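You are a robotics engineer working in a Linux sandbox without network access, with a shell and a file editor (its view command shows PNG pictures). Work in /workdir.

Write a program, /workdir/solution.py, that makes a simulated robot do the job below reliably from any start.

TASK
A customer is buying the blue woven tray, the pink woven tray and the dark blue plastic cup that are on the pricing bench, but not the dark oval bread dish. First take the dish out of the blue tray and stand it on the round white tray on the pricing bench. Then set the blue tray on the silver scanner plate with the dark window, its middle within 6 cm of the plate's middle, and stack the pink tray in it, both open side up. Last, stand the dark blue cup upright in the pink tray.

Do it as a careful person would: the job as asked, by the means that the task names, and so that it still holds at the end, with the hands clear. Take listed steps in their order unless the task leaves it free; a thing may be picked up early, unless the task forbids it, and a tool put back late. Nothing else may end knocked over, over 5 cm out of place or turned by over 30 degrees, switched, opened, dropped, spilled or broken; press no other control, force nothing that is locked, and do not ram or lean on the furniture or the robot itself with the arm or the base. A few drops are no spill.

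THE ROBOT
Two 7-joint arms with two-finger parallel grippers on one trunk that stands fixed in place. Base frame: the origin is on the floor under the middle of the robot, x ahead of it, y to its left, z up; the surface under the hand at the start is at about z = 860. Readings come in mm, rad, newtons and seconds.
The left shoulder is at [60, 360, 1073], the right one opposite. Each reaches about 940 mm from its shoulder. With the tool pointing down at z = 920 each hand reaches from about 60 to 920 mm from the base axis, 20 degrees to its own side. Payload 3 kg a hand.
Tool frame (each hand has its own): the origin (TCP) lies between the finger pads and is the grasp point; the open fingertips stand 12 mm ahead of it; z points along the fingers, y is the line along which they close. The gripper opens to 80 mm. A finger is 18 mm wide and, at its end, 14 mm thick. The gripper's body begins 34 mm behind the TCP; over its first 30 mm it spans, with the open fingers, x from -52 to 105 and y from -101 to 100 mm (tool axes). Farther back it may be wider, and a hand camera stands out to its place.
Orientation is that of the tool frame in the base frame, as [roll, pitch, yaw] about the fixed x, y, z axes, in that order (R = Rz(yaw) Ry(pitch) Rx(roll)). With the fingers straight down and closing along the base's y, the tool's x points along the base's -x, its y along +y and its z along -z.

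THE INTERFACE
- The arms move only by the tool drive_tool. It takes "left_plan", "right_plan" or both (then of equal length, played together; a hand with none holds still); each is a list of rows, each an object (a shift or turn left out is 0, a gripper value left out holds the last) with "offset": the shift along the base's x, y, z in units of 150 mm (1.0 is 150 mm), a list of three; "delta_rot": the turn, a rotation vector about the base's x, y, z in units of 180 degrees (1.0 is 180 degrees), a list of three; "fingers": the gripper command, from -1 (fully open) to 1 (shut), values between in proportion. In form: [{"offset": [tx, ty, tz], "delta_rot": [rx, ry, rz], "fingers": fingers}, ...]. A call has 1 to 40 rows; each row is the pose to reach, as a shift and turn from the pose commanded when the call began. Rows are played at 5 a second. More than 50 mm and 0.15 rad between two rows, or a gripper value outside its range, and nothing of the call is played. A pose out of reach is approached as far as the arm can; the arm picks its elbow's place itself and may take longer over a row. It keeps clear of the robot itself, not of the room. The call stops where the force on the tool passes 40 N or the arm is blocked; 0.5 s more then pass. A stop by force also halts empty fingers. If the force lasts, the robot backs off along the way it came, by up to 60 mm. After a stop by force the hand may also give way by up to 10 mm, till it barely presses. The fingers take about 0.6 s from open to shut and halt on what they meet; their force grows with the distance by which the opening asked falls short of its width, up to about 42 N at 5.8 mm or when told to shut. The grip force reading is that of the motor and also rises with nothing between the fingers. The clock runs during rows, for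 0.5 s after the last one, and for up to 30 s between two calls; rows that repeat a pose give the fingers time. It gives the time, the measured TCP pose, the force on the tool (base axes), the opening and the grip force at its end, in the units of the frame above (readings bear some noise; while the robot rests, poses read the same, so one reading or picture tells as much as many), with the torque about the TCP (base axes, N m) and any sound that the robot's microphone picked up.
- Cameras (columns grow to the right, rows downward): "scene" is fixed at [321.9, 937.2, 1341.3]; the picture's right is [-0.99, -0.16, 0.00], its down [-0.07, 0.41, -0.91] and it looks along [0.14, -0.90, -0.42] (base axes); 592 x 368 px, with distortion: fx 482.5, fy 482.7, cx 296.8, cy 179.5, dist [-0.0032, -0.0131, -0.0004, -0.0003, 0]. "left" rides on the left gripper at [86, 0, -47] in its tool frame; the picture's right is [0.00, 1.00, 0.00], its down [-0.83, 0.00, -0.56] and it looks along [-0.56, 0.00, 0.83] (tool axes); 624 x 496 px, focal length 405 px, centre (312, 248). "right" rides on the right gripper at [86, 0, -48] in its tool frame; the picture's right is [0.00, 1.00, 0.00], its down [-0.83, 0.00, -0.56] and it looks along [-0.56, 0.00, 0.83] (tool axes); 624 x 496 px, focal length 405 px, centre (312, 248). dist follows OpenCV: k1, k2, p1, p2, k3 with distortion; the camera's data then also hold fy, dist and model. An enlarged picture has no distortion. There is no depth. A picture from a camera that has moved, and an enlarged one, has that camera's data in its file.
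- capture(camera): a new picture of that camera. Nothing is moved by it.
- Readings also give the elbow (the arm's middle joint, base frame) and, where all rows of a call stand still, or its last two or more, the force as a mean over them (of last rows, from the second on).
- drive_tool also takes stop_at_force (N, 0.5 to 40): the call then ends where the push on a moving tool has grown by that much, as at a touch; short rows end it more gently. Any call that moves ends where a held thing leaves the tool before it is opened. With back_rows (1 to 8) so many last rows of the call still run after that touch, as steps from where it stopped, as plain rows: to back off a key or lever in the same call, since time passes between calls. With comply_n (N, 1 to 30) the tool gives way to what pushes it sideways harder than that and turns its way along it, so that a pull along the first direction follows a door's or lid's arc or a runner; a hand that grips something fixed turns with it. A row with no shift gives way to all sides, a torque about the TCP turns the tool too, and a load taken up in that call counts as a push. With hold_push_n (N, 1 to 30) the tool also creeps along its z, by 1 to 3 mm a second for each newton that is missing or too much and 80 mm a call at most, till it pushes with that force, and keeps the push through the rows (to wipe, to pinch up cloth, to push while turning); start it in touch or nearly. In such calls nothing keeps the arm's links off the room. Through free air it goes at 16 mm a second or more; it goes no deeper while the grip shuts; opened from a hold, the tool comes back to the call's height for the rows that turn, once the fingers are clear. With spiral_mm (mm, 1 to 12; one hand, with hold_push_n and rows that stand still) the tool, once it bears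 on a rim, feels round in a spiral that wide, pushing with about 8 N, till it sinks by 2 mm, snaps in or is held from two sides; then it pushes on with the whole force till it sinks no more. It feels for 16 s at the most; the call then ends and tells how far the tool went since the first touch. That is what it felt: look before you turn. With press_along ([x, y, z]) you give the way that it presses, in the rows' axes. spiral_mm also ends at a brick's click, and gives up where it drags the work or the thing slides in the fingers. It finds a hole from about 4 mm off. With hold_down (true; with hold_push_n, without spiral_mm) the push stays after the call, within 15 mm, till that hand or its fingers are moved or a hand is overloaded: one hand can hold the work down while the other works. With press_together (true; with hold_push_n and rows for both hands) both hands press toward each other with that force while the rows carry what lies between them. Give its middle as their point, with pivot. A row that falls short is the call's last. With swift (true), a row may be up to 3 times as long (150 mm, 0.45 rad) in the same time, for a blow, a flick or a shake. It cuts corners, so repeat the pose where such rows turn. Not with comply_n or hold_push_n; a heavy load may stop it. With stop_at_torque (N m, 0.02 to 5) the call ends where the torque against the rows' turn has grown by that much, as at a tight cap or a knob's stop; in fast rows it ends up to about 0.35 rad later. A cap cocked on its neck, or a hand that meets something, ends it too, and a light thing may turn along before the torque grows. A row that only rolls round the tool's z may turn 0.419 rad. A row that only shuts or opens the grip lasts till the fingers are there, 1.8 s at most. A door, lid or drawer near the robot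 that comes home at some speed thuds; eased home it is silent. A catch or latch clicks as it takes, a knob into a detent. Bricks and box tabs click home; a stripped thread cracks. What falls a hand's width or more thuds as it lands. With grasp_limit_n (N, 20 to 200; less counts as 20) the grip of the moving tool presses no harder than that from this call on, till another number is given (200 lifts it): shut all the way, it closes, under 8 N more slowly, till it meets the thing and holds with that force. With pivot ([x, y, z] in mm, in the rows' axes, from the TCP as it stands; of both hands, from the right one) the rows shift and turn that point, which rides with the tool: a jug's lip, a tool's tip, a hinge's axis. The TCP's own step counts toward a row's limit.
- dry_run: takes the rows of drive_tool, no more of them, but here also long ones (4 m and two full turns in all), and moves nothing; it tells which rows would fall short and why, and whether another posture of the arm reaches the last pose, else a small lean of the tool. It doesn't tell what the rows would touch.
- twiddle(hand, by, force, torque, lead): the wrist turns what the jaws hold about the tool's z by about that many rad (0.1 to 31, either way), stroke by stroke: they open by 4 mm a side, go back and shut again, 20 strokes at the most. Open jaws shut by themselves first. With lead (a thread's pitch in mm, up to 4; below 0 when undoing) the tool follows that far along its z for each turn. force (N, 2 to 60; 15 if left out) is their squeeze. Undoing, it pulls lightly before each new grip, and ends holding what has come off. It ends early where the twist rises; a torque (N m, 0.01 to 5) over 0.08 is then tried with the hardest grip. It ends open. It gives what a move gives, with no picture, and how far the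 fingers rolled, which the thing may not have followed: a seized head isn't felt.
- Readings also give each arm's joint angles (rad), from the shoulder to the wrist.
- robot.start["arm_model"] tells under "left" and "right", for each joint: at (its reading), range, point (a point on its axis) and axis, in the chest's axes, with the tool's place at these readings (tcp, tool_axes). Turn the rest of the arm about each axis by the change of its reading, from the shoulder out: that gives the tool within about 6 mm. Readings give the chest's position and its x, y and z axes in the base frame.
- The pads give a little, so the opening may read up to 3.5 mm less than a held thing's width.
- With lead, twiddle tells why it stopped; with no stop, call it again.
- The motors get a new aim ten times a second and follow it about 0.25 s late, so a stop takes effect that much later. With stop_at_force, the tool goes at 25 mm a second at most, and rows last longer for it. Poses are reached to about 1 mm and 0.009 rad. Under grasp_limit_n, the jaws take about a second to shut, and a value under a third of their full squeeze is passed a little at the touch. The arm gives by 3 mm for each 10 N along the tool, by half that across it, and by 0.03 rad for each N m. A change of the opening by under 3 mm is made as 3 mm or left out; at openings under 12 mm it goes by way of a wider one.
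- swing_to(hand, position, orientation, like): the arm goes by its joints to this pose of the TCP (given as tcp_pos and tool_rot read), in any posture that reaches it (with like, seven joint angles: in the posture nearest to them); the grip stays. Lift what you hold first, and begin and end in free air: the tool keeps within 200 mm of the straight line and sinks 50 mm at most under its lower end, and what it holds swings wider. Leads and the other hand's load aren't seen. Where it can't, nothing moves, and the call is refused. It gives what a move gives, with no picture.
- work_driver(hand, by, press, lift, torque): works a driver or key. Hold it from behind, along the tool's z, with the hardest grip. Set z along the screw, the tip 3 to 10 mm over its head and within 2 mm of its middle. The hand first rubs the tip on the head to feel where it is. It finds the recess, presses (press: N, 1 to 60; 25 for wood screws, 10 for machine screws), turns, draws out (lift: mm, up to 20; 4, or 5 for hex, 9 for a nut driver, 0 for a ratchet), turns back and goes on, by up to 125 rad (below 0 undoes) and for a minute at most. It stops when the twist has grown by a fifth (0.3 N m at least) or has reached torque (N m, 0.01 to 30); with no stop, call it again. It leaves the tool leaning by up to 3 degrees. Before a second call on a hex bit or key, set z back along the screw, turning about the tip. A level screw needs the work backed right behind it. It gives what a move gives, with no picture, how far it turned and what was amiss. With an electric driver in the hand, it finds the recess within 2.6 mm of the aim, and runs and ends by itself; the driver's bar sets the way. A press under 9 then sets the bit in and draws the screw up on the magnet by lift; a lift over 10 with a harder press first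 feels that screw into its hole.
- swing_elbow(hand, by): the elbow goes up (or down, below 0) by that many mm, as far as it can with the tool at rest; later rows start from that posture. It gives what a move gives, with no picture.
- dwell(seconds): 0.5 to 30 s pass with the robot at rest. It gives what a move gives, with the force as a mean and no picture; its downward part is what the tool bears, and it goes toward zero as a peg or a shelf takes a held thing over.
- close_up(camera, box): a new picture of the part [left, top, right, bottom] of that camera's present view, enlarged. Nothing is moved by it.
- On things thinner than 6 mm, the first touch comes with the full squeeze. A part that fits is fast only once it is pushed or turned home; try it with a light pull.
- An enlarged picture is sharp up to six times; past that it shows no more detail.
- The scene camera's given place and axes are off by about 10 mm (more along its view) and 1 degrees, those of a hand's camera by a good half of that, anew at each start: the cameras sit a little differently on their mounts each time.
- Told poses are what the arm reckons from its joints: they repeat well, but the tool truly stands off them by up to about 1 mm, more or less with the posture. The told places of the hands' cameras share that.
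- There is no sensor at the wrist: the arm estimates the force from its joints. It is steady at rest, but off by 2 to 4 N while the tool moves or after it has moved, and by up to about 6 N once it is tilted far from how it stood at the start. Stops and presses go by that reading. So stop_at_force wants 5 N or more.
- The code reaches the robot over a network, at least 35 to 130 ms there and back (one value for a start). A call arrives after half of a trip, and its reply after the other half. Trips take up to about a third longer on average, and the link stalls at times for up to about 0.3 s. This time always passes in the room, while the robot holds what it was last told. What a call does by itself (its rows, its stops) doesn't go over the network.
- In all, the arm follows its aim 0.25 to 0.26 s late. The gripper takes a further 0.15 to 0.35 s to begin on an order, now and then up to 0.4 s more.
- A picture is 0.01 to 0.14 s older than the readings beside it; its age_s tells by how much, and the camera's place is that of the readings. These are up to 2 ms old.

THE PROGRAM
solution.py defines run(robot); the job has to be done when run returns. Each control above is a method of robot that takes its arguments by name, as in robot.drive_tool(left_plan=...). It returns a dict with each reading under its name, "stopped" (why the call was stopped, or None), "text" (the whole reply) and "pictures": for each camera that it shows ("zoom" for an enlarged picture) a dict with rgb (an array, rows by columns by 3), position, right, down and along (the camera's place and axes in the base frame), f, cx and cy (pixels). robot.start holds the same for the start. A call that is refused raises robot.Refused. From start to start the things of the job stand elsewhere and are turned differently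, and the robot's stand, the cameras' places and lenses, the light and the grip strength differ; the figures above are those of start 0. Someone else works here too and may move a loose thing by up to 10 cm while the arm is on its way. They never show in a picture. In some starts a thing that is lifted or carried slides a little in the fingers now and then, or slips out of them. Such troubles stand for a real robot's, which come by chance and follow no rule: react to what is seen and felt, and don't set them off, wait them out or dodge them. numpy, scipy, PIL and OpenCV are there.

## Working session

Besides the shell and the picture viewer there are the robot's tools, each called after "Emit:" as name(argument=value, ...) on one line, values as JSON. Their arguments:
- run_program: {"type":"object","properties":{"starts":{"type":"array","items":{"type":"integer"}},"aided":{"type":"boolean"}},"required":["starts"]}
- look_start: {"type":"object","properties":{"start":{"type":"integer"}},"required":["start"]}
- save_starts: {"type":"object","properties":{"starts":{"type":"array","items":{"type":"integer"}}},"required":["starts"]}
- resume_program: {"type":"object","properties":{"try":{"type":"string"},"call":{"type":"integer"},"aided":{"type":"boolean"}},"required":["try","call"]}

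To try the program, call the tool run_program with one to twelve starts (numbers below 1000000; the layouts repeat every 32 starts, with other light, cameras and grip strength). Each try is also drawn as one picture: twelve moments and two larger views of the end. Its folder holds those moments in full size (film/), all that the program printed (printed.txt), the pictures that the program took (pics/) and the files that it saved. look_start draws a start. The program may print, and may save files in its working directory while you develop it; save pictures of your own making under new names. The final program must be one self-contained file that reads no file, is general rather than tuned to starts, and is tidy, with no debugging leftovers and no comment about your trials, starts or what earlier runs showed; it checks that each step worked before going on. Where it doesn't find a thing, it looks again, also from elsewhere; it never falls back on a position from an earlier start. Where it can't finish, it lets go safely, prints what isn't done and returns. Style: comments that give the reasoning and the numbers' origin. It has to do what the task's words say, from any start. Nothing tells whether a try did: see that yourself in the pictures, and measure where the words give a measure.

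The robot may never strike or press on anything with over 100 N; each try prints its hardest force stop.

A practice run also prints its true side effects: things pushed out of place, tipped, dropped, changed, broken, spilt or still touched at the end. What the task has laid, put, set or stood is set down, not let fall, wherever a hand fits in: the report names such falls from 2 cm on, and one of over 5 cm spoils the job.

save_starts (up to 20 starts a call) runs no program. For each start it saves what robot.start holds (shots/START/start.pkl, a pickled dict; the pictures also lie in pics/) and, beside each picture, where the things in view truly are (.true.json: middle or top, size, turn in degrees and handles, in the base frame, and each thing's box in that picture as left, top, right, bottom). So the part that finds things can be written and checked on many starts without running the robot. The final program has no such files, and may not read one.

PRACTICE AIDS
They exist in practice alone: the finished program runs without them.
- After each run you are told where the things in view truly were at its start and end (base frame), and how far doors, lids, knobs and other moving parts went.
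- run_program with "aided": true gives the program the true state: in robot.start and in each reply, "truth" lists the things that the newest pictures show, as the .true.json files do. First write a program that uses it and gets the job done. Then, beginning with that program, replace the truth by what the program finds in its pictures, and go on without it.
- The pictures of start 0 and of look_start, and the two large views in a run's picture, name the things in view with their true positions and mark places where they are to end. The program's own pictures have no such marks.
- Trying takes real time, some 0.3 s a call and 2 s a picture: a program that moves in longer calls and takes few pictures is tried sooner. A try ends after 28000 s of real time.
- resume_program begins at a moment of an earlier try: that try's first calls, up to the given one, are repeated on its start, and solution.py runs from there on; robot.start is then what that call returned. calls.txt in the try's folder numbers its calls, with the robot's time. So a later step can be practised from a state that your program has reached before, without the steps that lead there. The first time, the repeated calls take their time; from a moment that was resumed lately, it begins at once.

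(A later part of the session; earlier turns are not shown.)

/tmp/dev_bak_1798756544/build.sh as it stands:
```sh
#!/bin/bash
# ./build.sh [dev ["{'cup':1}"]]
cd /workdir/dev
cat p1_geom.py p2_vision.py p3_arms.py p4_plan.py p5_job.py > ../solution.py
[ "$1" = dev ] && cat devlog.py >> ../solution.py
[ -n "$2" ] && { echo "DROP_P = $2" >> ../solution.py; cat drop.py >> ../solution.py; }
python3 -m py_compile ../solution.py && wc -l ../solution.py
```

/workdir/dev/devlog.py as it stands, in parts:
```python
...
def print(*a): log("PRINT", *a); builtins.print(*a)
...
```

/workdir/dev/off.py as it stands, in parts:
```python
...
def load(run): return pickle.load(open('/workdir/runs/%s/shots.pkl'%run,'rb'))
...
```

```bash
cd /workdir; cat dev/p5*.py
```

```text
# ---------------------------------------------------------------- keeping track of the things

AREA = (200, -750, 1000, 750)   # the part of the bench that the arms can work on
VESSEL = {"dish": "round", "pink": "blue", "cup": "pink"}   # what goes into what


def convincing(fit):
    """Shadows take up to 40 % of a true outline's edges; a false one seldom finds half."""
    return fit.shown > 0.3 and fit.support > (0.6 if fit.doubt else 0.5)


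class Scene:
    """Where the things are, as last seen. What is not to be found has no pose."""

    def __init__(self, plate):
        self.plate = plate
        self.poses = {}

    def sights(self, name, views, spot=None):
        """The views, masked for the things that reach higher than this one and so can hide it.

        At a given spot, its foot can also be hidden by a lower thing on the camera's side."""
        bodies = {other: place(pose, SHAPES[other].corners) for other, pose in self.poses.items()}
        top = bodies.pop(name)[:, 2].max() if name in bodies else BENCH + SHAPES[name].height

        def hides(other, view):
            pose = self.poses[other]
            return bodies[other][:, 2].max() > top + 3 or (
                spot is not None and apart(view.pose, pose) < apart(view.pose, spot)
                and not SHAPES[other].bears(pose, place(spot, SHAPES[name].skin)))

        return [(view, view.mask([bodies[other] for other in bodies if hides(other, view)])) for view in views]

    def ground(self, name, pose):
        """The height of a thing's foot if it stands at this place."""
        if name == "pink" and "blue" in self.poses and apart(pose, self.poses["blue"]) < 30:
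            return self.poses["blue"][2, 3] + NEST
        for vessel in ("pink", "blue", "round") if name in ("dish", "cup") else ():
            if vessel in self.poses and apart(pose, self.poses[vessel]) < 120:
                return floor_pose(vessel, self.poses[vessel])[2, 3]
        return PLATE_TOP if apart(pose, self.plate) < 120 else BENCH

    def standing_at(self, name, pose):
        return level_pose(*pose[:2, 3], self.ground(name, pose), yaw_of(pose))

    def fit(self, name, sights, guess, freedom, doubt=0.0):
        """A fit that counts for nothing if it lies in the bench or takes the blue tray for the pink."""
        fit = fit_outline(sights, SHAPES[name], guess, freedom)
        if (place(fit.pose, SHAPES[name].corners)[:, 2].min() < BENCH - 7
                or name == "pink" and blueness(sights, fit.pose) > 0.35):
            return replace(fit, support=0.0, points=0)
        return replace(fit, doubt=doubt)

    def check(self, name, views, last):
        """Fit a thing where it was last, standing or leaning as it did then."""
        sights = self.sights(name, views, last if name == "cup" else None)   # the others show only their rims
        fits = [self.fit(name, sights, self.standing_at(name, last), STANDING)]
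        if tilt_of(last) > 1:
            fits.append(self.fit(name, sights, last, RESTING, doubt=0.05))
        return max(fits, key=lambda fit: fit.merit)

    def search(self, name, views):
        """The best fit anywhere. It takes much to believe that a thing does not stand, for a
        tilted outline can also follow the edge of the thing's shadow."""
        sights = self.sights(name, views)
        guesses = standing_guesses(sights, SHAPES[name], BENCH, AREA)
        fits = [self.fit(name, sights, self.standing_at(name, guess), STANDING, doubt=0.1) for guess in guesses]
        fits += [self.fit(name, sights, guess, ANY_POSE, doubt=0.25) for guess in guesses]
        best = max(fits, key=lambda fit: fit.support * (fit.shown > 0.3))
        if tilt_of(best.pose) > 2:   # from above, a steep lean looks much like a slight one
            fits += [self.fit(name, sights, SHAPES[name].tipped(best.pose, more), ANY_POSE, doubt=0.25)
                     for more in (5, 10, 15)]
        if name == "cup":   # it may lie on its side, or lean in a tray's corner
            tips = [np.r_[0, 0, 0, np.radians(45) * direction(yaw)] for yaw in range(0, 360, 45)]
            fits += [self.fit(name, sights, nudged(guess, tip, SHAPES[name].middle(guess)), ANY_POSE, doubt=0.2)
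                     for guess in guesses for tip in tips]
            spots = [self.standing_at(name, guess) for guess in standing_guesses(sights, LYING_CUP, BENCH, AREA)]
            fits += [self.fit(name, sights, spot @ level_pose(0, 0, 0, yaw) @ ON_ITS_SIDE, FALLEN, doubt=0.1)
                     for spot in spots for yaw in (0, 180)]
        return max(fits, key=lambda fit: fit.merit * convincing(fit) + fit.shown / 10)

    def update(self, views, held=None):
        """Bring the poses up to date, the tallest things first. Returns the names of those
        that are neither seen nor hidden at their last place."""
        doubtful, stacked = set(), self.is_done("pink")
        for name in ("cup", "dish", "pink", "blue", "round"):
            if name == held:
                continue
            last = self.poses.get(name)
            fit = None if last is None else self.check(name, views, last)
            if fit and fit.shown < 0.2 and not (name == "blue" and stacked and not self.is_done("pink")):
                continue   # out of sight: no news
            if not fit or fit.support < 0.8:
                other = self.search(name, views)
                if convincing(other) and not (fit and fit.merit > other.merit):
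                    fit = other
            if fit and convincing(fit):
                self.poses[name] = fit.pose if last is None else turned_like(fit.pose, last, SHAPES[name].period)
            elif name == "blue" and stacked and "pink" in self.poses:
                # Not to be seen, so it is still under the pink tray, wherever that was pushed.
                self.poses[name] = self.standing_at(name, self.poses["pink"])
            elif not fit or fit.shown > 0.3:
                doubtful.add(name)
                if fit and fit.support < 0.4:
                    del self.poses[name]
        return doubtful

    def shift_from(self, name, pose):
        """How far any part of a thing now is from where it was at that pose."""
        if name not in self.poses:
            return np.inf
        corners = SHAPES[name].corners
        return np.linalg.norm(place(pose, corners) - place(self.poses[name], corners), axis=1).max()

    def follow_grip(self, plan, tool, views, opening):
        """The tool's pose in the held thing's frame, or None if the thing is not seen in the fingers.

        Things sag and swing (rad) in the pinch and slide down (mm); mostly a little, but far once
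        the pads are on the lip. The opening tells that more surely than a steep view does."""
        shape, sights, pinch = SHAPES[plan.name], self.sights(plan.name, views), tool[:3, 3]
        expected, hinge = tool @ np.linalg.inv(plan.held), np.sign(tool[2, 1]) * tool[:3, 0]
        slid, fits = on_lip(plan.name, opening), []
        for sags, swings, slides in (((0, 0.07, -0.07), (0, 0.07, -0.07), (0,)),
                                     ((0, 0.25, 0.5, -0.2), np.linspace(-0.7, 0.7, 9), (0, 12, 24))):
            guesses = [nudged(expected, np.r_[0, 0, -slide, sag * hinge + swing * tool[:3, 1]], pinch)
                       for sag, swing, slide in itertools.product(sags, swings, slides)]
            fits += [fit_outline(sights, shape, guess, IN_GRIP, pivot=pinch) for guess in guesses]
            best = max(fits, key=lambda fit: fit.points * (1.15 if fit is fits[0] and not slid else 1))
            if best.support > 0.7 and not slid:
                break
        held = np.linalg.inv(best.pose) @ tool
        # Nothing slides upward.
        held[2, 3] = max(held[2, 3], shape.pinch[1] + LIP if slid else min(plan.held[2, 3], shape.pinch[1]))
        self.poses[plan.name] = tool @ np.linalg.inv(held)
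        return held if best.support > 0.55 else None

    def is_done(self, name):
        """Whether a thing stands level where the task wants it."""
        if name not in self.poses or VESSEL.get(name, name) not in self.poses:
            return False
        pose, below = self.poses[name], self.poses[VESSEL[name]] if name in VESSEL else self.plate
        x, y, z = np.abs(place(np.linalg.inv(below), pose[:3, 3]))
        in_place = {
            "dish": np.hypot(x, y) < 57,   # its foot (43 mm aside) is on the round tray's floor (100 mm)
            "blue": np.hypot(x, y) < 57,   # the task's 60 mm, less what vision may be off
            "pink": np.hypot(x, y) < 15 and abs(wrap(yaw_of(pose) - yaw_of(below), 180)) < 6,
            "cup": x < 120 and y < 80,     # on the tray's floor
        }[name]
        return in_place and z < NEST + 10 and tilt_of(pose) < 5


# ---------------------------------------------------------------- the job

STEPS = {
    "dish": "stand the bread dish on the round white tray",
    "blue": "set the blue tray on the scanner plate",
    "pink": "stack the pink tray in the blue one",
    "cup": "stand the cup in the pink tray",
}
TOUCH = 15.0    # N: well over the force reading's drift of 6 N, far under anything that harms
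LANDING = 25.0  # N: that, and what it takes for a wall to turn in the pinch as its thing lands
ROUNDS = 16     # four moves do the job; the rest is for putting aside and for setbacks


class Setback(Exception):
    """Something did not go as planned; a new survey decides how to go on."""


def overview(hand, middle):
    """From 600 mm up a picture spans 920 mm, so the two hands cover the counter between them.

    The hand is not sent further out than 440 mm, where the arm is nearly straight at this height."""
    eye = np.array([min(middle[0] - 320, 440), middle[1] + 100 + 300 * SIDE[hand], 1460])
    return looking_at(eye, (middle[0] - 140, eye[1], BENCH), 0)


def watching(hand, point, busy=()):
    """Looking at a point from the hand's own side, 330 mm clear of the places where the other is busy."""
    side = SIDE[hand]
    y = side * (max(side * spot[1] for spot in (point, *busy)) + 330)
    return looking_at(np.array([np.clip(point[0] - 150, 330, 500), np.clip(y, -600, 500), 1420]), point, -50 * side)


def lookout(plan):
    """Where the free hand waits and watches the goal."""
    return watching(OTHER[plan.hand], plan.goal[:3, 3], [plan.pick[:3, 3]])


def way_in(plan):
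    """Over all things, then down to where the fingers point at the grip."""
    return [in_air(plan.hand, backed_off(plan.pick)), backed_off(plan.pick)]


class Job:
    """Looks, plans and moves until all steps are seen to be done."""

    def __init__(self, robot):
        self.arms = Arms(robot)
        self.scene = None
        self.failed = []        # picks that have ended in a setback since the last good move
        self.to_redo = set()    # things to be set down anew, even if they are in place
        self.trail = []         # the way that the held thing has come

    # ---- looking

    def look_from(self, poses):
        """Take empty hands to these poses and return their views."""
        if not self.arms.move_both({hand: [pose] for hand, pose in poses.items()}, opening=80):
            for hand, pose in poses.items():   # one arm's trouble has halted both
                if not self.arms.move(hand, [pose], opening=80):
                    self.arms.reset_posture(hand)
                    self.arms.move(hand, [pose], opening=80)
        return [self.arms.look(hand) for hand in poses]

    def find_window(self):
        """The plate's window, sought in front of the robot and then further round."""
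        for middle in ((760, -100), (850, 100), (850, -250), (620, 0)):
            views = self.look_from({hand: overview(hand, middle) for hand in HANDS})
            fit = fit_window(views, AREA)
            if fit.shown > 0.6 and fit.support > 0.7:
                return level_pose(*fit.pose[:2, 3], PLATE_TOP, wrap(yaw_of(fit.pose), 180))
        raise Setback("the scanner plate is not to be seen")

    def calibrate_camera(self, hand, window, asides):
        """Show a camera the window from afar and from two bearings; returns the plate's pose.

        The window is seen off the picture's middle, which tells the camera's roll from its own turn."""
        middle, views = window[:3, 3], []
        for aside, askance in zip(asides, (-110, 110)):
            bearing = heading(middle - SHOULDER[hand]) + aside * SIDE[hand]
            point = middle + askance * SIDE[hand] * direction(bearing + 90)
            poses = [looking_at(middle - back * direction(bearing) + 330 * UP, point, bearing)
                     for back in range(230, 430, 20)]
            views += self.look_from({hand: next((p for p in poses if within_reach(hand, p)), poses[-1])})
        views += self.look_from({hand: overview(hand, middle)})
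        self.arms.mount[hand], plate = calibrate(views, window)
        return plate

    def calibrate_cameras(self):
        """The plate's pose. Each camera finds it to about 1.5 mm; if they differ by more than
        twice that, one was misled, and both look again from other bearings."""
        window = self.find_window()
        for asides in ((-35, 25), (-20, 35)):
            found = [self.calibrate_camera(hand, window, asides) for hand in HANDS]
            if apart(*found) < 4:
                break
        return blend(*found, 0.5)

    def survey(self):
        """Find all things afresh, looking again from elsewhere while one is missing."""
        scene, middle = self.scene, self.scene.plate[:3, 3]
        views = self.look_from({hand: overview(hand, middle) for hand in HANDS})
        for hand in filter(self.arms.is_wound_up, HANDS):
            self.arms.reset_posture(hand)
            self.arms.move(hand, [overview(hand, middle)])
        for offset in ((-150, 0), (-250, 400), (0, 300), None):
            if len(scene.poses) < len(SHAPES):
                scene.update(views)   # what stands in what is known only after a first pass
            doubtful = scene.update(views)
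            if not (doubtful and offset):
                break
            views += self.look_from({hand: watching(hand, middle + (offset[0], offset[1] * SIDE[hand], 0))
                                     for hand in HANDS})
        scene.poses = {name: pose for name, pose in scene.poses.items() if name not in doubtful}

    def look_round(self, held=None):
        """Update the scene from where the hands are; given the plan of a held thing, return its grip."""
        arms = self.arms
        views = [arms.look(hand) for hand in HANDS]
        grip = held and self.scene.follow_grip(held, arms.measured(held.hand), views, arms.opening(held.hand))
        if held and grip is None:
            raise Setback(f"the {SHAPES[held.name].label} is not where the fingers should hold it")
        self.scene.update(views, held=held and held.name)
        return grip

    # ---- one move of one thing

    def choose(self, name):
        """The best plan for a step that the arm can follow.

        A pick within 40 mm and 45 degrees of one that has failed costs more, so another is tried."""
        for needed in (name, VESSEL.get(name, name)):
            if needed not in self.scene.poses:
                raise Setback(f"the {SHAPES[needed].label} is not to be seen")

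        def cost(option):
            pick = option[2].pick
            return option[0] + 1.5 * sum(apart(pick, old) < 40 and np.linalg.norm(rotation_between(pick, old)) < 0.8
                                         for old in self.failed)

        stacked = name == "blue" and self.scene.is_done("pink")
        for choices in (drag_choices,) if stacked else (direct_choices, halfway_choices):
            for _, planner, plan in sorted(choices(name, self.scene.plate, self.scene.poses), key=cost):
                route = planner.route(plan, planner.pose)
                if not route:
                    continue
                keys = [*way_in(plan), plan.pick, *route[:-1:len(route) // 20 + 1], route[-1], plan.put]
                if self.arms.can_follow(plan.hand, lookout(plan), keys):
                    return plan, planner.target
        raise Setback(f"no clear grip on the {SHAPES[name].label} is in reach")

    def pick_up(self, plan):
        """Go in along the fingers, grip and lift. Anything may be moved meanwhile, so look twice:
        on arrival, and with the fingertips (12 mm ahead of the TCP) as far again over the rim."""
        arms, scene, hand, name = self.arms, self.scene, plan.hand, plan.name
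        label, planned = SHAPES[name].label, dict(scene.poses)
        arms.move_both({hand: way_in(plan)[:1], OTHER[hand]: [lookout(plan)]})   # the lookout may fall short
        if arms.reading["stopped"] or not arms.move(hand, way_in(plan), opening=plan.grip.opening):
            raise Setback(f"the hand was stopped on its way to the {label}")
        for distance in (SHAPES[name].height - SHAPES[name].pinch[1] + 24, 0):
            self.look_round()
            for other, pose in planned.items():
                # Two sightings of a thing at rest agree within 12 mm. Where setbacks go on, they do
                # not, and the closer look has to count.
                if scene.shift_from(other, pose) > 12 * (1 + len(self.failed)):
                    raise Setback(f"the {SHAPES[other].label} is no longer where it was")
            pick = scene.poses[name] @ np.linalg.inv(planned[name]) @ plan.pick
            if not arms.move(hand, [backed_off(pick, distance)], GENTLE, stop_at_force=TOUCH):
                raise Setback(f"the fingers met something at the {label}")
        arms.set_fingers(hand, 0, grasp_limit_n=plan.grip.force)
        if not arms.holds(hand):
            raise Setback(f"the fingers missed the {label}")
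        self.trail = [pick]
        drawn = backed_off(scene.poses[name] @ plan.held, plan.grip.draw)
        self.move_held(plan, [drawn] * (plan.grip.draw > 0) + [shifted(drawn, plan.grip.lift * UP)], SLOW)

    def move_held(self, plan, keys, pace, may_end_short=0.0, **options):
        """Move a held thing, and make sure that it is still held and has arrived."""
        arms, label = self.arms, SHAPES[plan.name].label
        arms.move(plan.hand, keys, pace, **options)
        if not arms.holds(plan.hand):
            raise Setback(f"the {label} slipped out of the fingers")
        left = [np.linalg.norm(key[:3, 3] - arms.aim[plan.hand][:3, 3]) for key in keys]
        self.trail += keys[:np.argmin(left) + 1]
        if left[-1] > may_end_short + 5:
            raise Setback(f"the {label} was held up on its way")

    def carry(self, plan, route):
        """Follow a route in stages of 80 mm; False as soon as the opening tells that the thing has
        slid or sagged, for a tray that hangs from its lip would sweep the bench."""
        width = self.arms.opening(plan.hand)
        for stage in range(0, len(route), 4):
            self.arms.raise_elbow(plan.hand)
            self.move_held(plan, route[stage:stage + 4], GENTLE)
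            if abs(self.arms.opening(plan.hand) - width) > 0.8:
                return False
        return True

    def bring(self, plan, target):
        """Carry the held thing over its goal, looking again at both after every long way."""
        scene, name = self.scene, plan.name
        for _ in range(8):
            known = dict(scene.poses)
            plan = replace(plan, cost=0, pick=self.arms.aim[plan.hand], held=self.look_round(plan))
            if VESSEL.get(name, name) not in scene.poses and not target.aside:
                raise Setback(f"the {SHAPES[VESSEL[name]].label} is no longer where it was")
            poses = {**known, **scene.poses}
            target = replace(target, goals=[(0, plan.goal)]) if target.aside else target_for(name, scene.plate, poses)
            ways = onward_choices(scene.plate, poses, plan, target)
            if not ways:
                break
            _, target, plan, route = min(ways, key=lambda way: way[0])
            if self.carry(plan, route) and apart(plan.arrival, poses[name]) <= NEAR:
                return plan
        raise Setback(f"there is no clear way for the {SHAPES[name].label}")

    def set_down(self, plan):
        """Lower the held thing onto its goal and let go."""
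        carrying = plan.arrival @ plan.held
        # Roll as late as the gripper's low corner allows: it rises 1.7 mm a degree.
        roll = np.degrees(np.linalg.norm(rotation_between(carrying, plan.put)))
        low = shifted(carrying, (plan.put[2, 3] - carrying[2, 3] + 1.7 * roll + PRESS) * UP)
        # A thing that has slid down in the pinch lands early, and after a stop the hand yields 10 mm.
        self.move_held(plan, [low] + densify(plan.hand, low, [plan.put], CREEP), SLOW,
                       may_end_short=20, stop_at_force=LANDING)
        self.let_go(plan, carrying)
        self.scene.poses[plan.name] = plan.goal

    def drag(self, plan):
        """Slide the stack to its goal, with the pinched side 3 mm up to pass the plate's edge."""
        end = plan.goal @ plan.held
        raised = [shifted(pose, 3 * UP) for pose in (self.arms.aim[plan.hand], end)]
        self.move_held(plan, raised + [end], CREEP, stop_at_force=LANDING)
        self.let_go(plan, end)
        self.scene.poses.update(blue=plan.goal, pink=shifted(plan.goal, NEST * UP))

    def put_back(self, plan):
        """Return the held thing the way it came or, if that fails, lower it onto what is under it.

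        From its lip a tray hangs 70 mm lower than the way had room for."""
        arms, scene, hand, name = self.arms, self.scene, plan.hand, plan.name
        rest, to_thing = self.trail[0], np.linalg.inv(plan.held)
        lift = 70 * UP * on_lip(name, arms.opening(hand))
        if not arms.move(hand, [shifted(pose, lift) for pose in [arms.aim[hand]] + self.trail[:0:-1]], GENTLE):
            room = Room(scene.plate, {other: pose for other, pose in scene.poses.items() if other != name})
            rest = shifted(arms.aim[hand], room.rise(place(arms.aim[hand] @ to_thing, SHAPES[name].skin)) * UP)
        if arms.holds(hand):
            arms.move(hand, [rest], SLOW, stop_at_force=LANDING)
        scene.poses[name] = rest @ to_thing

    def let_go(self, plan, along):
        """Open and leave along the wall, so that the rim cannot catch on the outer pad."""
        arms, hand = self.arms, plan.hand
        arms.set_fingers(hand, plan.grip.opening)
        arms.move(hand, [shifted(arms.aim[hand], -BACK_OFF * along[:3, 2])], GENTLE)
        arms.move(hand, [in_air(hand, arms.aim[hand])])

    def move_thing(self, plan, target):
        """Carry out a plan. Whatever happens, the hand ends empty and above all things."""
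        try:
            self.pick_up(plan)
            if plan.grip is DRAG:
                self.drag(plan)
            else:
                self.set_down(self.bring(plan, target))
        except (Setback, self.arms.robot.Refused):
            self.failed.append(plan.pick)
            self.to_redo.add(plan.name)
            if self.arms.holds(plan.hand) and plan.grip is not DRAG:
                self.put_back(plan)
            self.let_go(plan, self.arms.aim[plan.hand])
            raise
        self.failed.clear()

    # ---- the whole

    def is_done(self, name):
        return self.scene is not None and self.scene.is_done(name)

    def to_do(self):
        """The steps not seen to be done. What fell into its place is set down again properly,
        except for the pink tray, which no finger can take out of the blue one."""
        return [name for name in STEPS if not self.is_done(name) or name in self.to_redo - {"pink"}]

    def work(self):
        """Take the first open step, survey, and so on, until none is left or nothing more helps."""
        self.scene = Scene(self.calibrate_cameras())
        self.survey()
        idle = 0    # rounds on end in which there was nothing to try
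        earlier = {"blue": "dish", "pink": "blue"}
        for _ in range(ROUNDS):
            if not self.to_do() or idle == 3:
                return
            name, idle = self.to_do()[0], idle + 1
            self.to_redo.discard(name)
            try:
                choice = self.choose(name)
                idle = 0
                self.move_thing(*choice)
            except (Setback, self.arms.robot.Refused) as setback:
                print(f"Setback: {setback}.")
            if idle == 2 and name in earlier:
                # What was set down before may have been pushed so that it leaves the hand no room.
                self.to_redo.add(earlier.pop(name))
            self.survey()


def run(robot):
    """Do the job, and tell what is left undone."""
    job = Job(robot)
    try:
        job.work()
    except (Setback, robot.Refused) as reason:
        print(f"Stopped: {reason}.")
    undone = [step for name, step in STEPS.items() if not job.is_done(name)]
    print(f"Not done: {'; '.join(undone)}." if undone else "All done.")
```

```bash
cd /workdir; cat dev/p1*.py; cat dev/build.sh; cat dev/resume.py
```

```text
"""Dish onto the round tray, blue tray onto the scanner plate, pink tray into it, cup into that.

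The hand cameras are calibrated on the plate's window and then find every thing by fitting its
known outline to the pictures. The job is a loop: survey the bench, take the first step that is
not done, plan a clear grip and path for it, carry it out. A thing that was moved or has slipped
is simply found again by the next survey. All things are open vessels, so all are held alike, by
pinching the wall under the rim; only a cup that has fallen over is clasped round its body.

Lengths are in mm, angles in degrees, poses are 4 x 4 matrices in the base frame.
"""
import itertools
from dataclasses import dataclass, replace

import cv2
import numpy as np
from scipy.ndimage import maximum_filter1d
from scipy.optimize import least_squares
from scipy.spatial import ConvexHull, cKDTree
from scipy.spatial.transform import Rotation

BENCH = 860.0       # given with the robot's description
PLATE_TOP = 862.0   # the scanner plate is a 2 mm sheet on the bench
UP = np.array([0.0, 0.0, 1.0])


# ---------------------------------------------------------------- poses

def make_pose(position=(0, 0, 0), rotation=np.eye(3)):
    pose = np.eye(4)
    pose[:3, :3], pose[:3, 3] = rotation, position
    return pose


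def turn(axis, degrees):
    return Rotation.from_euler(axis, degrees, degrees=True).as_matrix()


def level_pose(x, y, z, yaw):
    return make_pose((x, y, z), turn("z", yaw))


def shifted(pose, offset):
    return make_pose(pose[:3, 3] + offset, pose[:3, :3])


def nudged(pose, step, about):
    """The pose shifted by step[:3] and turned by the rotation vector step[3:] (rad) round a point."""
    rotation = Rotation.from_rotvec(step[3:]).as_matrix()
    return make_pose(about + rotation @ (pose[:3, 3] - about) + step[:3], rotation @ pose[:3, :3])


def place(pose, points):
    return np.asarray(points) @ pose[:3, :3].T + pose[:3, 3]


def unit(vector):
    return vector / np.linalg.norm(vector, axis=-1, keepdims=True)


def heading(vector):
    return np.degrees(np.arctan2(vector[1], vector[0]))


def direction(degrees):
    return turn("z", degrees)[:, 0]


def wrap(degrees, period=360.0):
    return (degrees + period / 2) % period - period / 2


def yaw_of(pose):
    return heading(pose[:3, 0])


def tilt_of(pose):
    return np.degrees(np.arccos(np.clip(pose[2, 2], -1, 1)))


def is_lying(pose):
    return tilt_of(pose) > 45


def apart(a, b):
    """Distance between two poses, seen from above."""
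    return np.linalg.norm(a[:2, 3] - b[:2, 3])


def turned_like(pose, other, period):
    """The same placing of a symmetric thing, with its frame turned as near the other's as can be."""
    angle = yaw_of(np.linalg.inv(pose) @ other)
    return pose @ level_pose(0, 0, 0, angle - wrap(angle, period) if period else angle)


def rotation_between(a, b):
    return Rotation.from_matrix(b[:3, :3] @ a[:3, :3].T).as_rotvec()


def blend(a, b, share):
    step = np.r_[b[:3, 3] - a[:3, 3], rotation_between(a, b)]
    return nudged(a, share * step, a[:3, 3])


# ---------------------------------------------------------------- the things

def oval(half_x, half_y, z, power=2.0, count=120):
    """A superellipse at a height; the higher the power, the squarer it is."""
    angle = np.linspace(0, 2 * np.pi, count, endpoint=False)
    ray = np.c_[np.cos(angle), np.sin(angle)]
    ray /= (np.abs(ray) ** power).sum(1, keepdims=True) ** (1 / power)
    return np.c_[ray * (half_x, half_y), np.full(count, z)]


def oblong(corner, middle, z, counts=(48, 72)):
    """A rectangle whose sides bulge from the half sizes at a corner to those at mid-side."""
    across, along = ((np.arange(n) + 0.5) * 2 / n - 1 for n in counts)
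    end = np.c_[middle[0] + (corner[0] - middle[0]) * across ** 2, corner[1] * across]
    side = np.c_[-corner[0] * along, middle[1] + (corner[1] - middle[1]) * along ** 2]
    ring = np.vstack([end, side, -end, -side])
    return np.c_[ring, np.full(len(ring), z)]


def dipped(rim, depth, half_width):
    """A rim that sinks towards the middle of both its ends."""
    return rim - np.outer(depth * np.maximum(1 - (rim[:, 1] / half_width) ** 2, 0), UP)


def thin_out(points, spacing):
    return points[np.unique(np.round(points / spacing), axis=0, return_index=True)[1]]


@dataclass
class Shape:
    """An open vessel in its own frame: origin in the middle of its foot, x along its length."""
    label: str
    rim: np.ndarray         # outer edge of the rim, anticlockwise
    foot: np.ndarray        # edge of the floor, point for point under the rim
    colour: tuple           # RGB weights under which it is brighter than what surrounds it
    contrast: float         # its usual step in that colour, as a share of the local brightness
    period: float           # turn after which it looks the same; 0 if it is round
    floor: float = 0.0      # height of the floor's upper face
    wall: float = 0.0       # outward lean of the wall where it is pinched
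    pinch: tuple = (0, 0)   # distance out and height of the pinch: under the rim's lip, as deep as it allows

    def __post_init__(self):
        walls = [self.foot + share * (self.rim - self.foot) for share in np.linspace(1, 0, 22)]
        floor = [self.foot * share for share in np.linspace(1, 0, 30)]
        self.skin = thin_out(np.vstack(walls + floor), 6.0)
        self.corners = np.vstack([self.rim[::3], self.foot[::3]])
        tangent = np.roll(self.rim, -1, 0) - np.roll(self.rim, 1, 0)
        self.outward = unit(np.cross(tangent, self.rim - self.foot + 1e-6 * UP))   # the wall's normals
        self.height = self.rim[:, 2].max()
        self.radius = np.linalg.norm(self.rim[:, :2], axis=1).max()

    def bears(self, pose, points):
        """Whether any point is in the vessel or straight over it, by twice what vision may be off."""
        corners = place(pose, self.corners)
        faces = ConvexHull(np.vstack([corners, corners + 200 * UP])).equations
        return (points @ faces[:, :3].T + faces[:, 3]).max(1).min() < -4

    def middle(self, pose):
        """Middle of the opening."""
        return place(pose, self.height * UP)

    def tipped(self, pose, degrees):
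        """The pose of a thing that leans, leaning further about its lowest point."""
        corners, axis = place(pose, self.corners), unit(np.cross(UP, pose[:3, 2]))
        return nudged(pose, np.r_[0, 0, 0, np.radians(degrees) * axis], corners[corners[:, 2].argmin()])


def woven_tray(label, colour, contrast):
    return Shape(label, dipped(oblong((200.3, 135.3), (204.7, 137.7), 61.0), 6.5, 135),
                 oblong((140.0, 96.0), (140.0, 108.0), 0.0), colour, contrast, 180,
                 floor=4.0, wall=26.0, pinch=(128.0, 48.5))


# Sizes and colour steps are measured on rectified pictures of the things themselves.
SHAPES = {
    "round": Shape("round white tray", oval(127.5, 127.5, 30.0), oval(100, 100, 0),
                   (1 / 3, 1 / 3, 1 / 3), 0.40, 0, floor=3.0),
    "blue": woven_tray("blue tray", (-1, 0.5, 0.5), 0.30),
    "pink": woven_tray("pink tray", (2, -0.5, -0.5), 0.45),
    "dish": Shape("bread dish", dipped(oval(132, 65.4, 66.4, 2.6), 3.7, 20), oval(83, 43, 0, 2.6),
                  (-1 / 3, -1 / 3, -1 / 3), 0.70, 180, wall=30.0, pinch=(60.0, 59.0)),
    "cup": Shape("dark blue cup", oval(37.2, 37.2, 99.5, count=48), oval(27.5, 27.5, 0, count=48),
                 (-1, 0, 1), 0.70, 0, wall=5.5, pinch=(33.3, 74.0)),
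}
# From above, a fallen cup is nearly a rectangle; in that one's frame its mouth points along x.
LYING_CUP = replace(SHAPES["cup"], rim=oblong((50, 32), (50, 32), 32.0, (24, 32)),
                    foot=oblong((50, 32), (50, 32), 0.0, (24, 32)), period=180)
ON_ITS_SIDE = make_pose((-50, 0, 27.5), turn("y", 90 - SHAPES["cup"].wall))
WINDOW = Shape("scanner window", oblong((75, 55), (75, 55), 0.0, (24, 32)),
               oblong((75, 55), (75, 55), 0.0, (24, 32)), (0, -0.5, -0.5), 0.80, 180)
#!/bin/bash
# ./build.sh [dev ["{'cup':1}" ["{'blue':1}"]]]
cd /workdir/dev
cat p1_geom.py p2_vision.py p3_arms.py p4_plan.py p5_job.py > ../solution.py
[ "$1" = dev ] && cat devlog.py >> ../solution.py
[ -n "$2" ] && { echo "DROP_P = $2" >> ../solution.py; cat drop.py >> ../solution.py; }
[ -n "$3" ] && { echo "HANG_P = $3" >> ../solution.py; cat hang.py >> ../solution.py; }
python3 -m py_compile ../solution.py && wc -l ../solution.py
# python3 resume.py run n : dev build that takes over the state known before call n
import sys,pickle,os
os.system('./build.sh dev')
S=[r for r in pickle.load(open('/workdir/runs/%s/shots.pkl'%sys.argv[1],'rb')) if 'update' in r and r['n']<=int(sys.argv[2])][-1]
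L=lambda a:'np.array(%r)'%a.tolist()
open('/workdir/solution.py','a').write('''
def _cal(self):
    self.arms.mount = {%s}
    return %s
Job.calibrate_cameras = _cal
_si = Scene.__init__
def _sinit(self, plate):
    _si(self, plate); self.poses = {%s}; JOB[0].to_redo.add("cup")
Scene.__init__ = _sinit
'''%(', '.join('%r: %s'%(k,L(v)) for k,v in S['mount'].items()),L(S['plate']),', '.join('%r: %s'%(k,L(v)) for k,v in S['after'].items())))
```

```bash
cd /workdir; ls runs/046_start326 runs/048_start326; sed -n 68,80p runs/046_start326/calls.txt | cut -c1-600; cat runs/048_start326/printed.txt | cut -c1-900 | head -60; ls runs | grep start315
```

```text
runs/046_start326:
calls.txt
film
film.png
pics
printed.txt
solution.py

runs/048_start326:
calls.txt
film
film.png
pics
printed.txt
probe.pkl
solution.py
68 101.7 s drive_tool
69 103.3 s drive_tool
70 105.1 s drive_tool
71 106.8 s drive_tool
72 106.9 s capture
73 107.0 s capture
74 110.9 s drive_tool
75 113.7 s drive_tool
76 115.5 s drive_tool
77 116.9 s drive_tool
78 118.8 s drive_tool
79 122.0 s drive_tool
80 122.1 s capture
time_s: 113.7
right_tcp_pos: [617.4, -119.2, 920.3]
right_tool_rot: [2.691, -0.002, 1.7]
right_contact_force: [-1.1, 0.8, -0.5]
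right_torque: [-0.19, -0.17, -0.24]
right_opening: 1.8
right_gripper_force: 32.9
right_joint angles: [1.028, 0.344, -0.583, 2.297, 0.182, 0.134, 1.78]
right_elbow: [187.0, -237.0, 1346.8]
right joints allow a turn about the tool's z of: [1.047, -6.283]
stops so far: 1, the hardest at 232 N
stopped in row 10 (right hand): the force on the tool passed its limit at 232 N (the readings are from after the stop); the commanded pose is now the measured one
030_start315
031_start315
034_start315
035_start315
036_start315
037_start315
039_start315
040_start315
```

```bash
cd /workdir; python3 - <<'E'
import pickle
d=pickle.load(open('runs/048_start326/probe.pkl','rb'))
print(type(d), d.keys() if hasattr(d,'keys') else len(d))
E
```

```text
<class 'tuple'> 2
```

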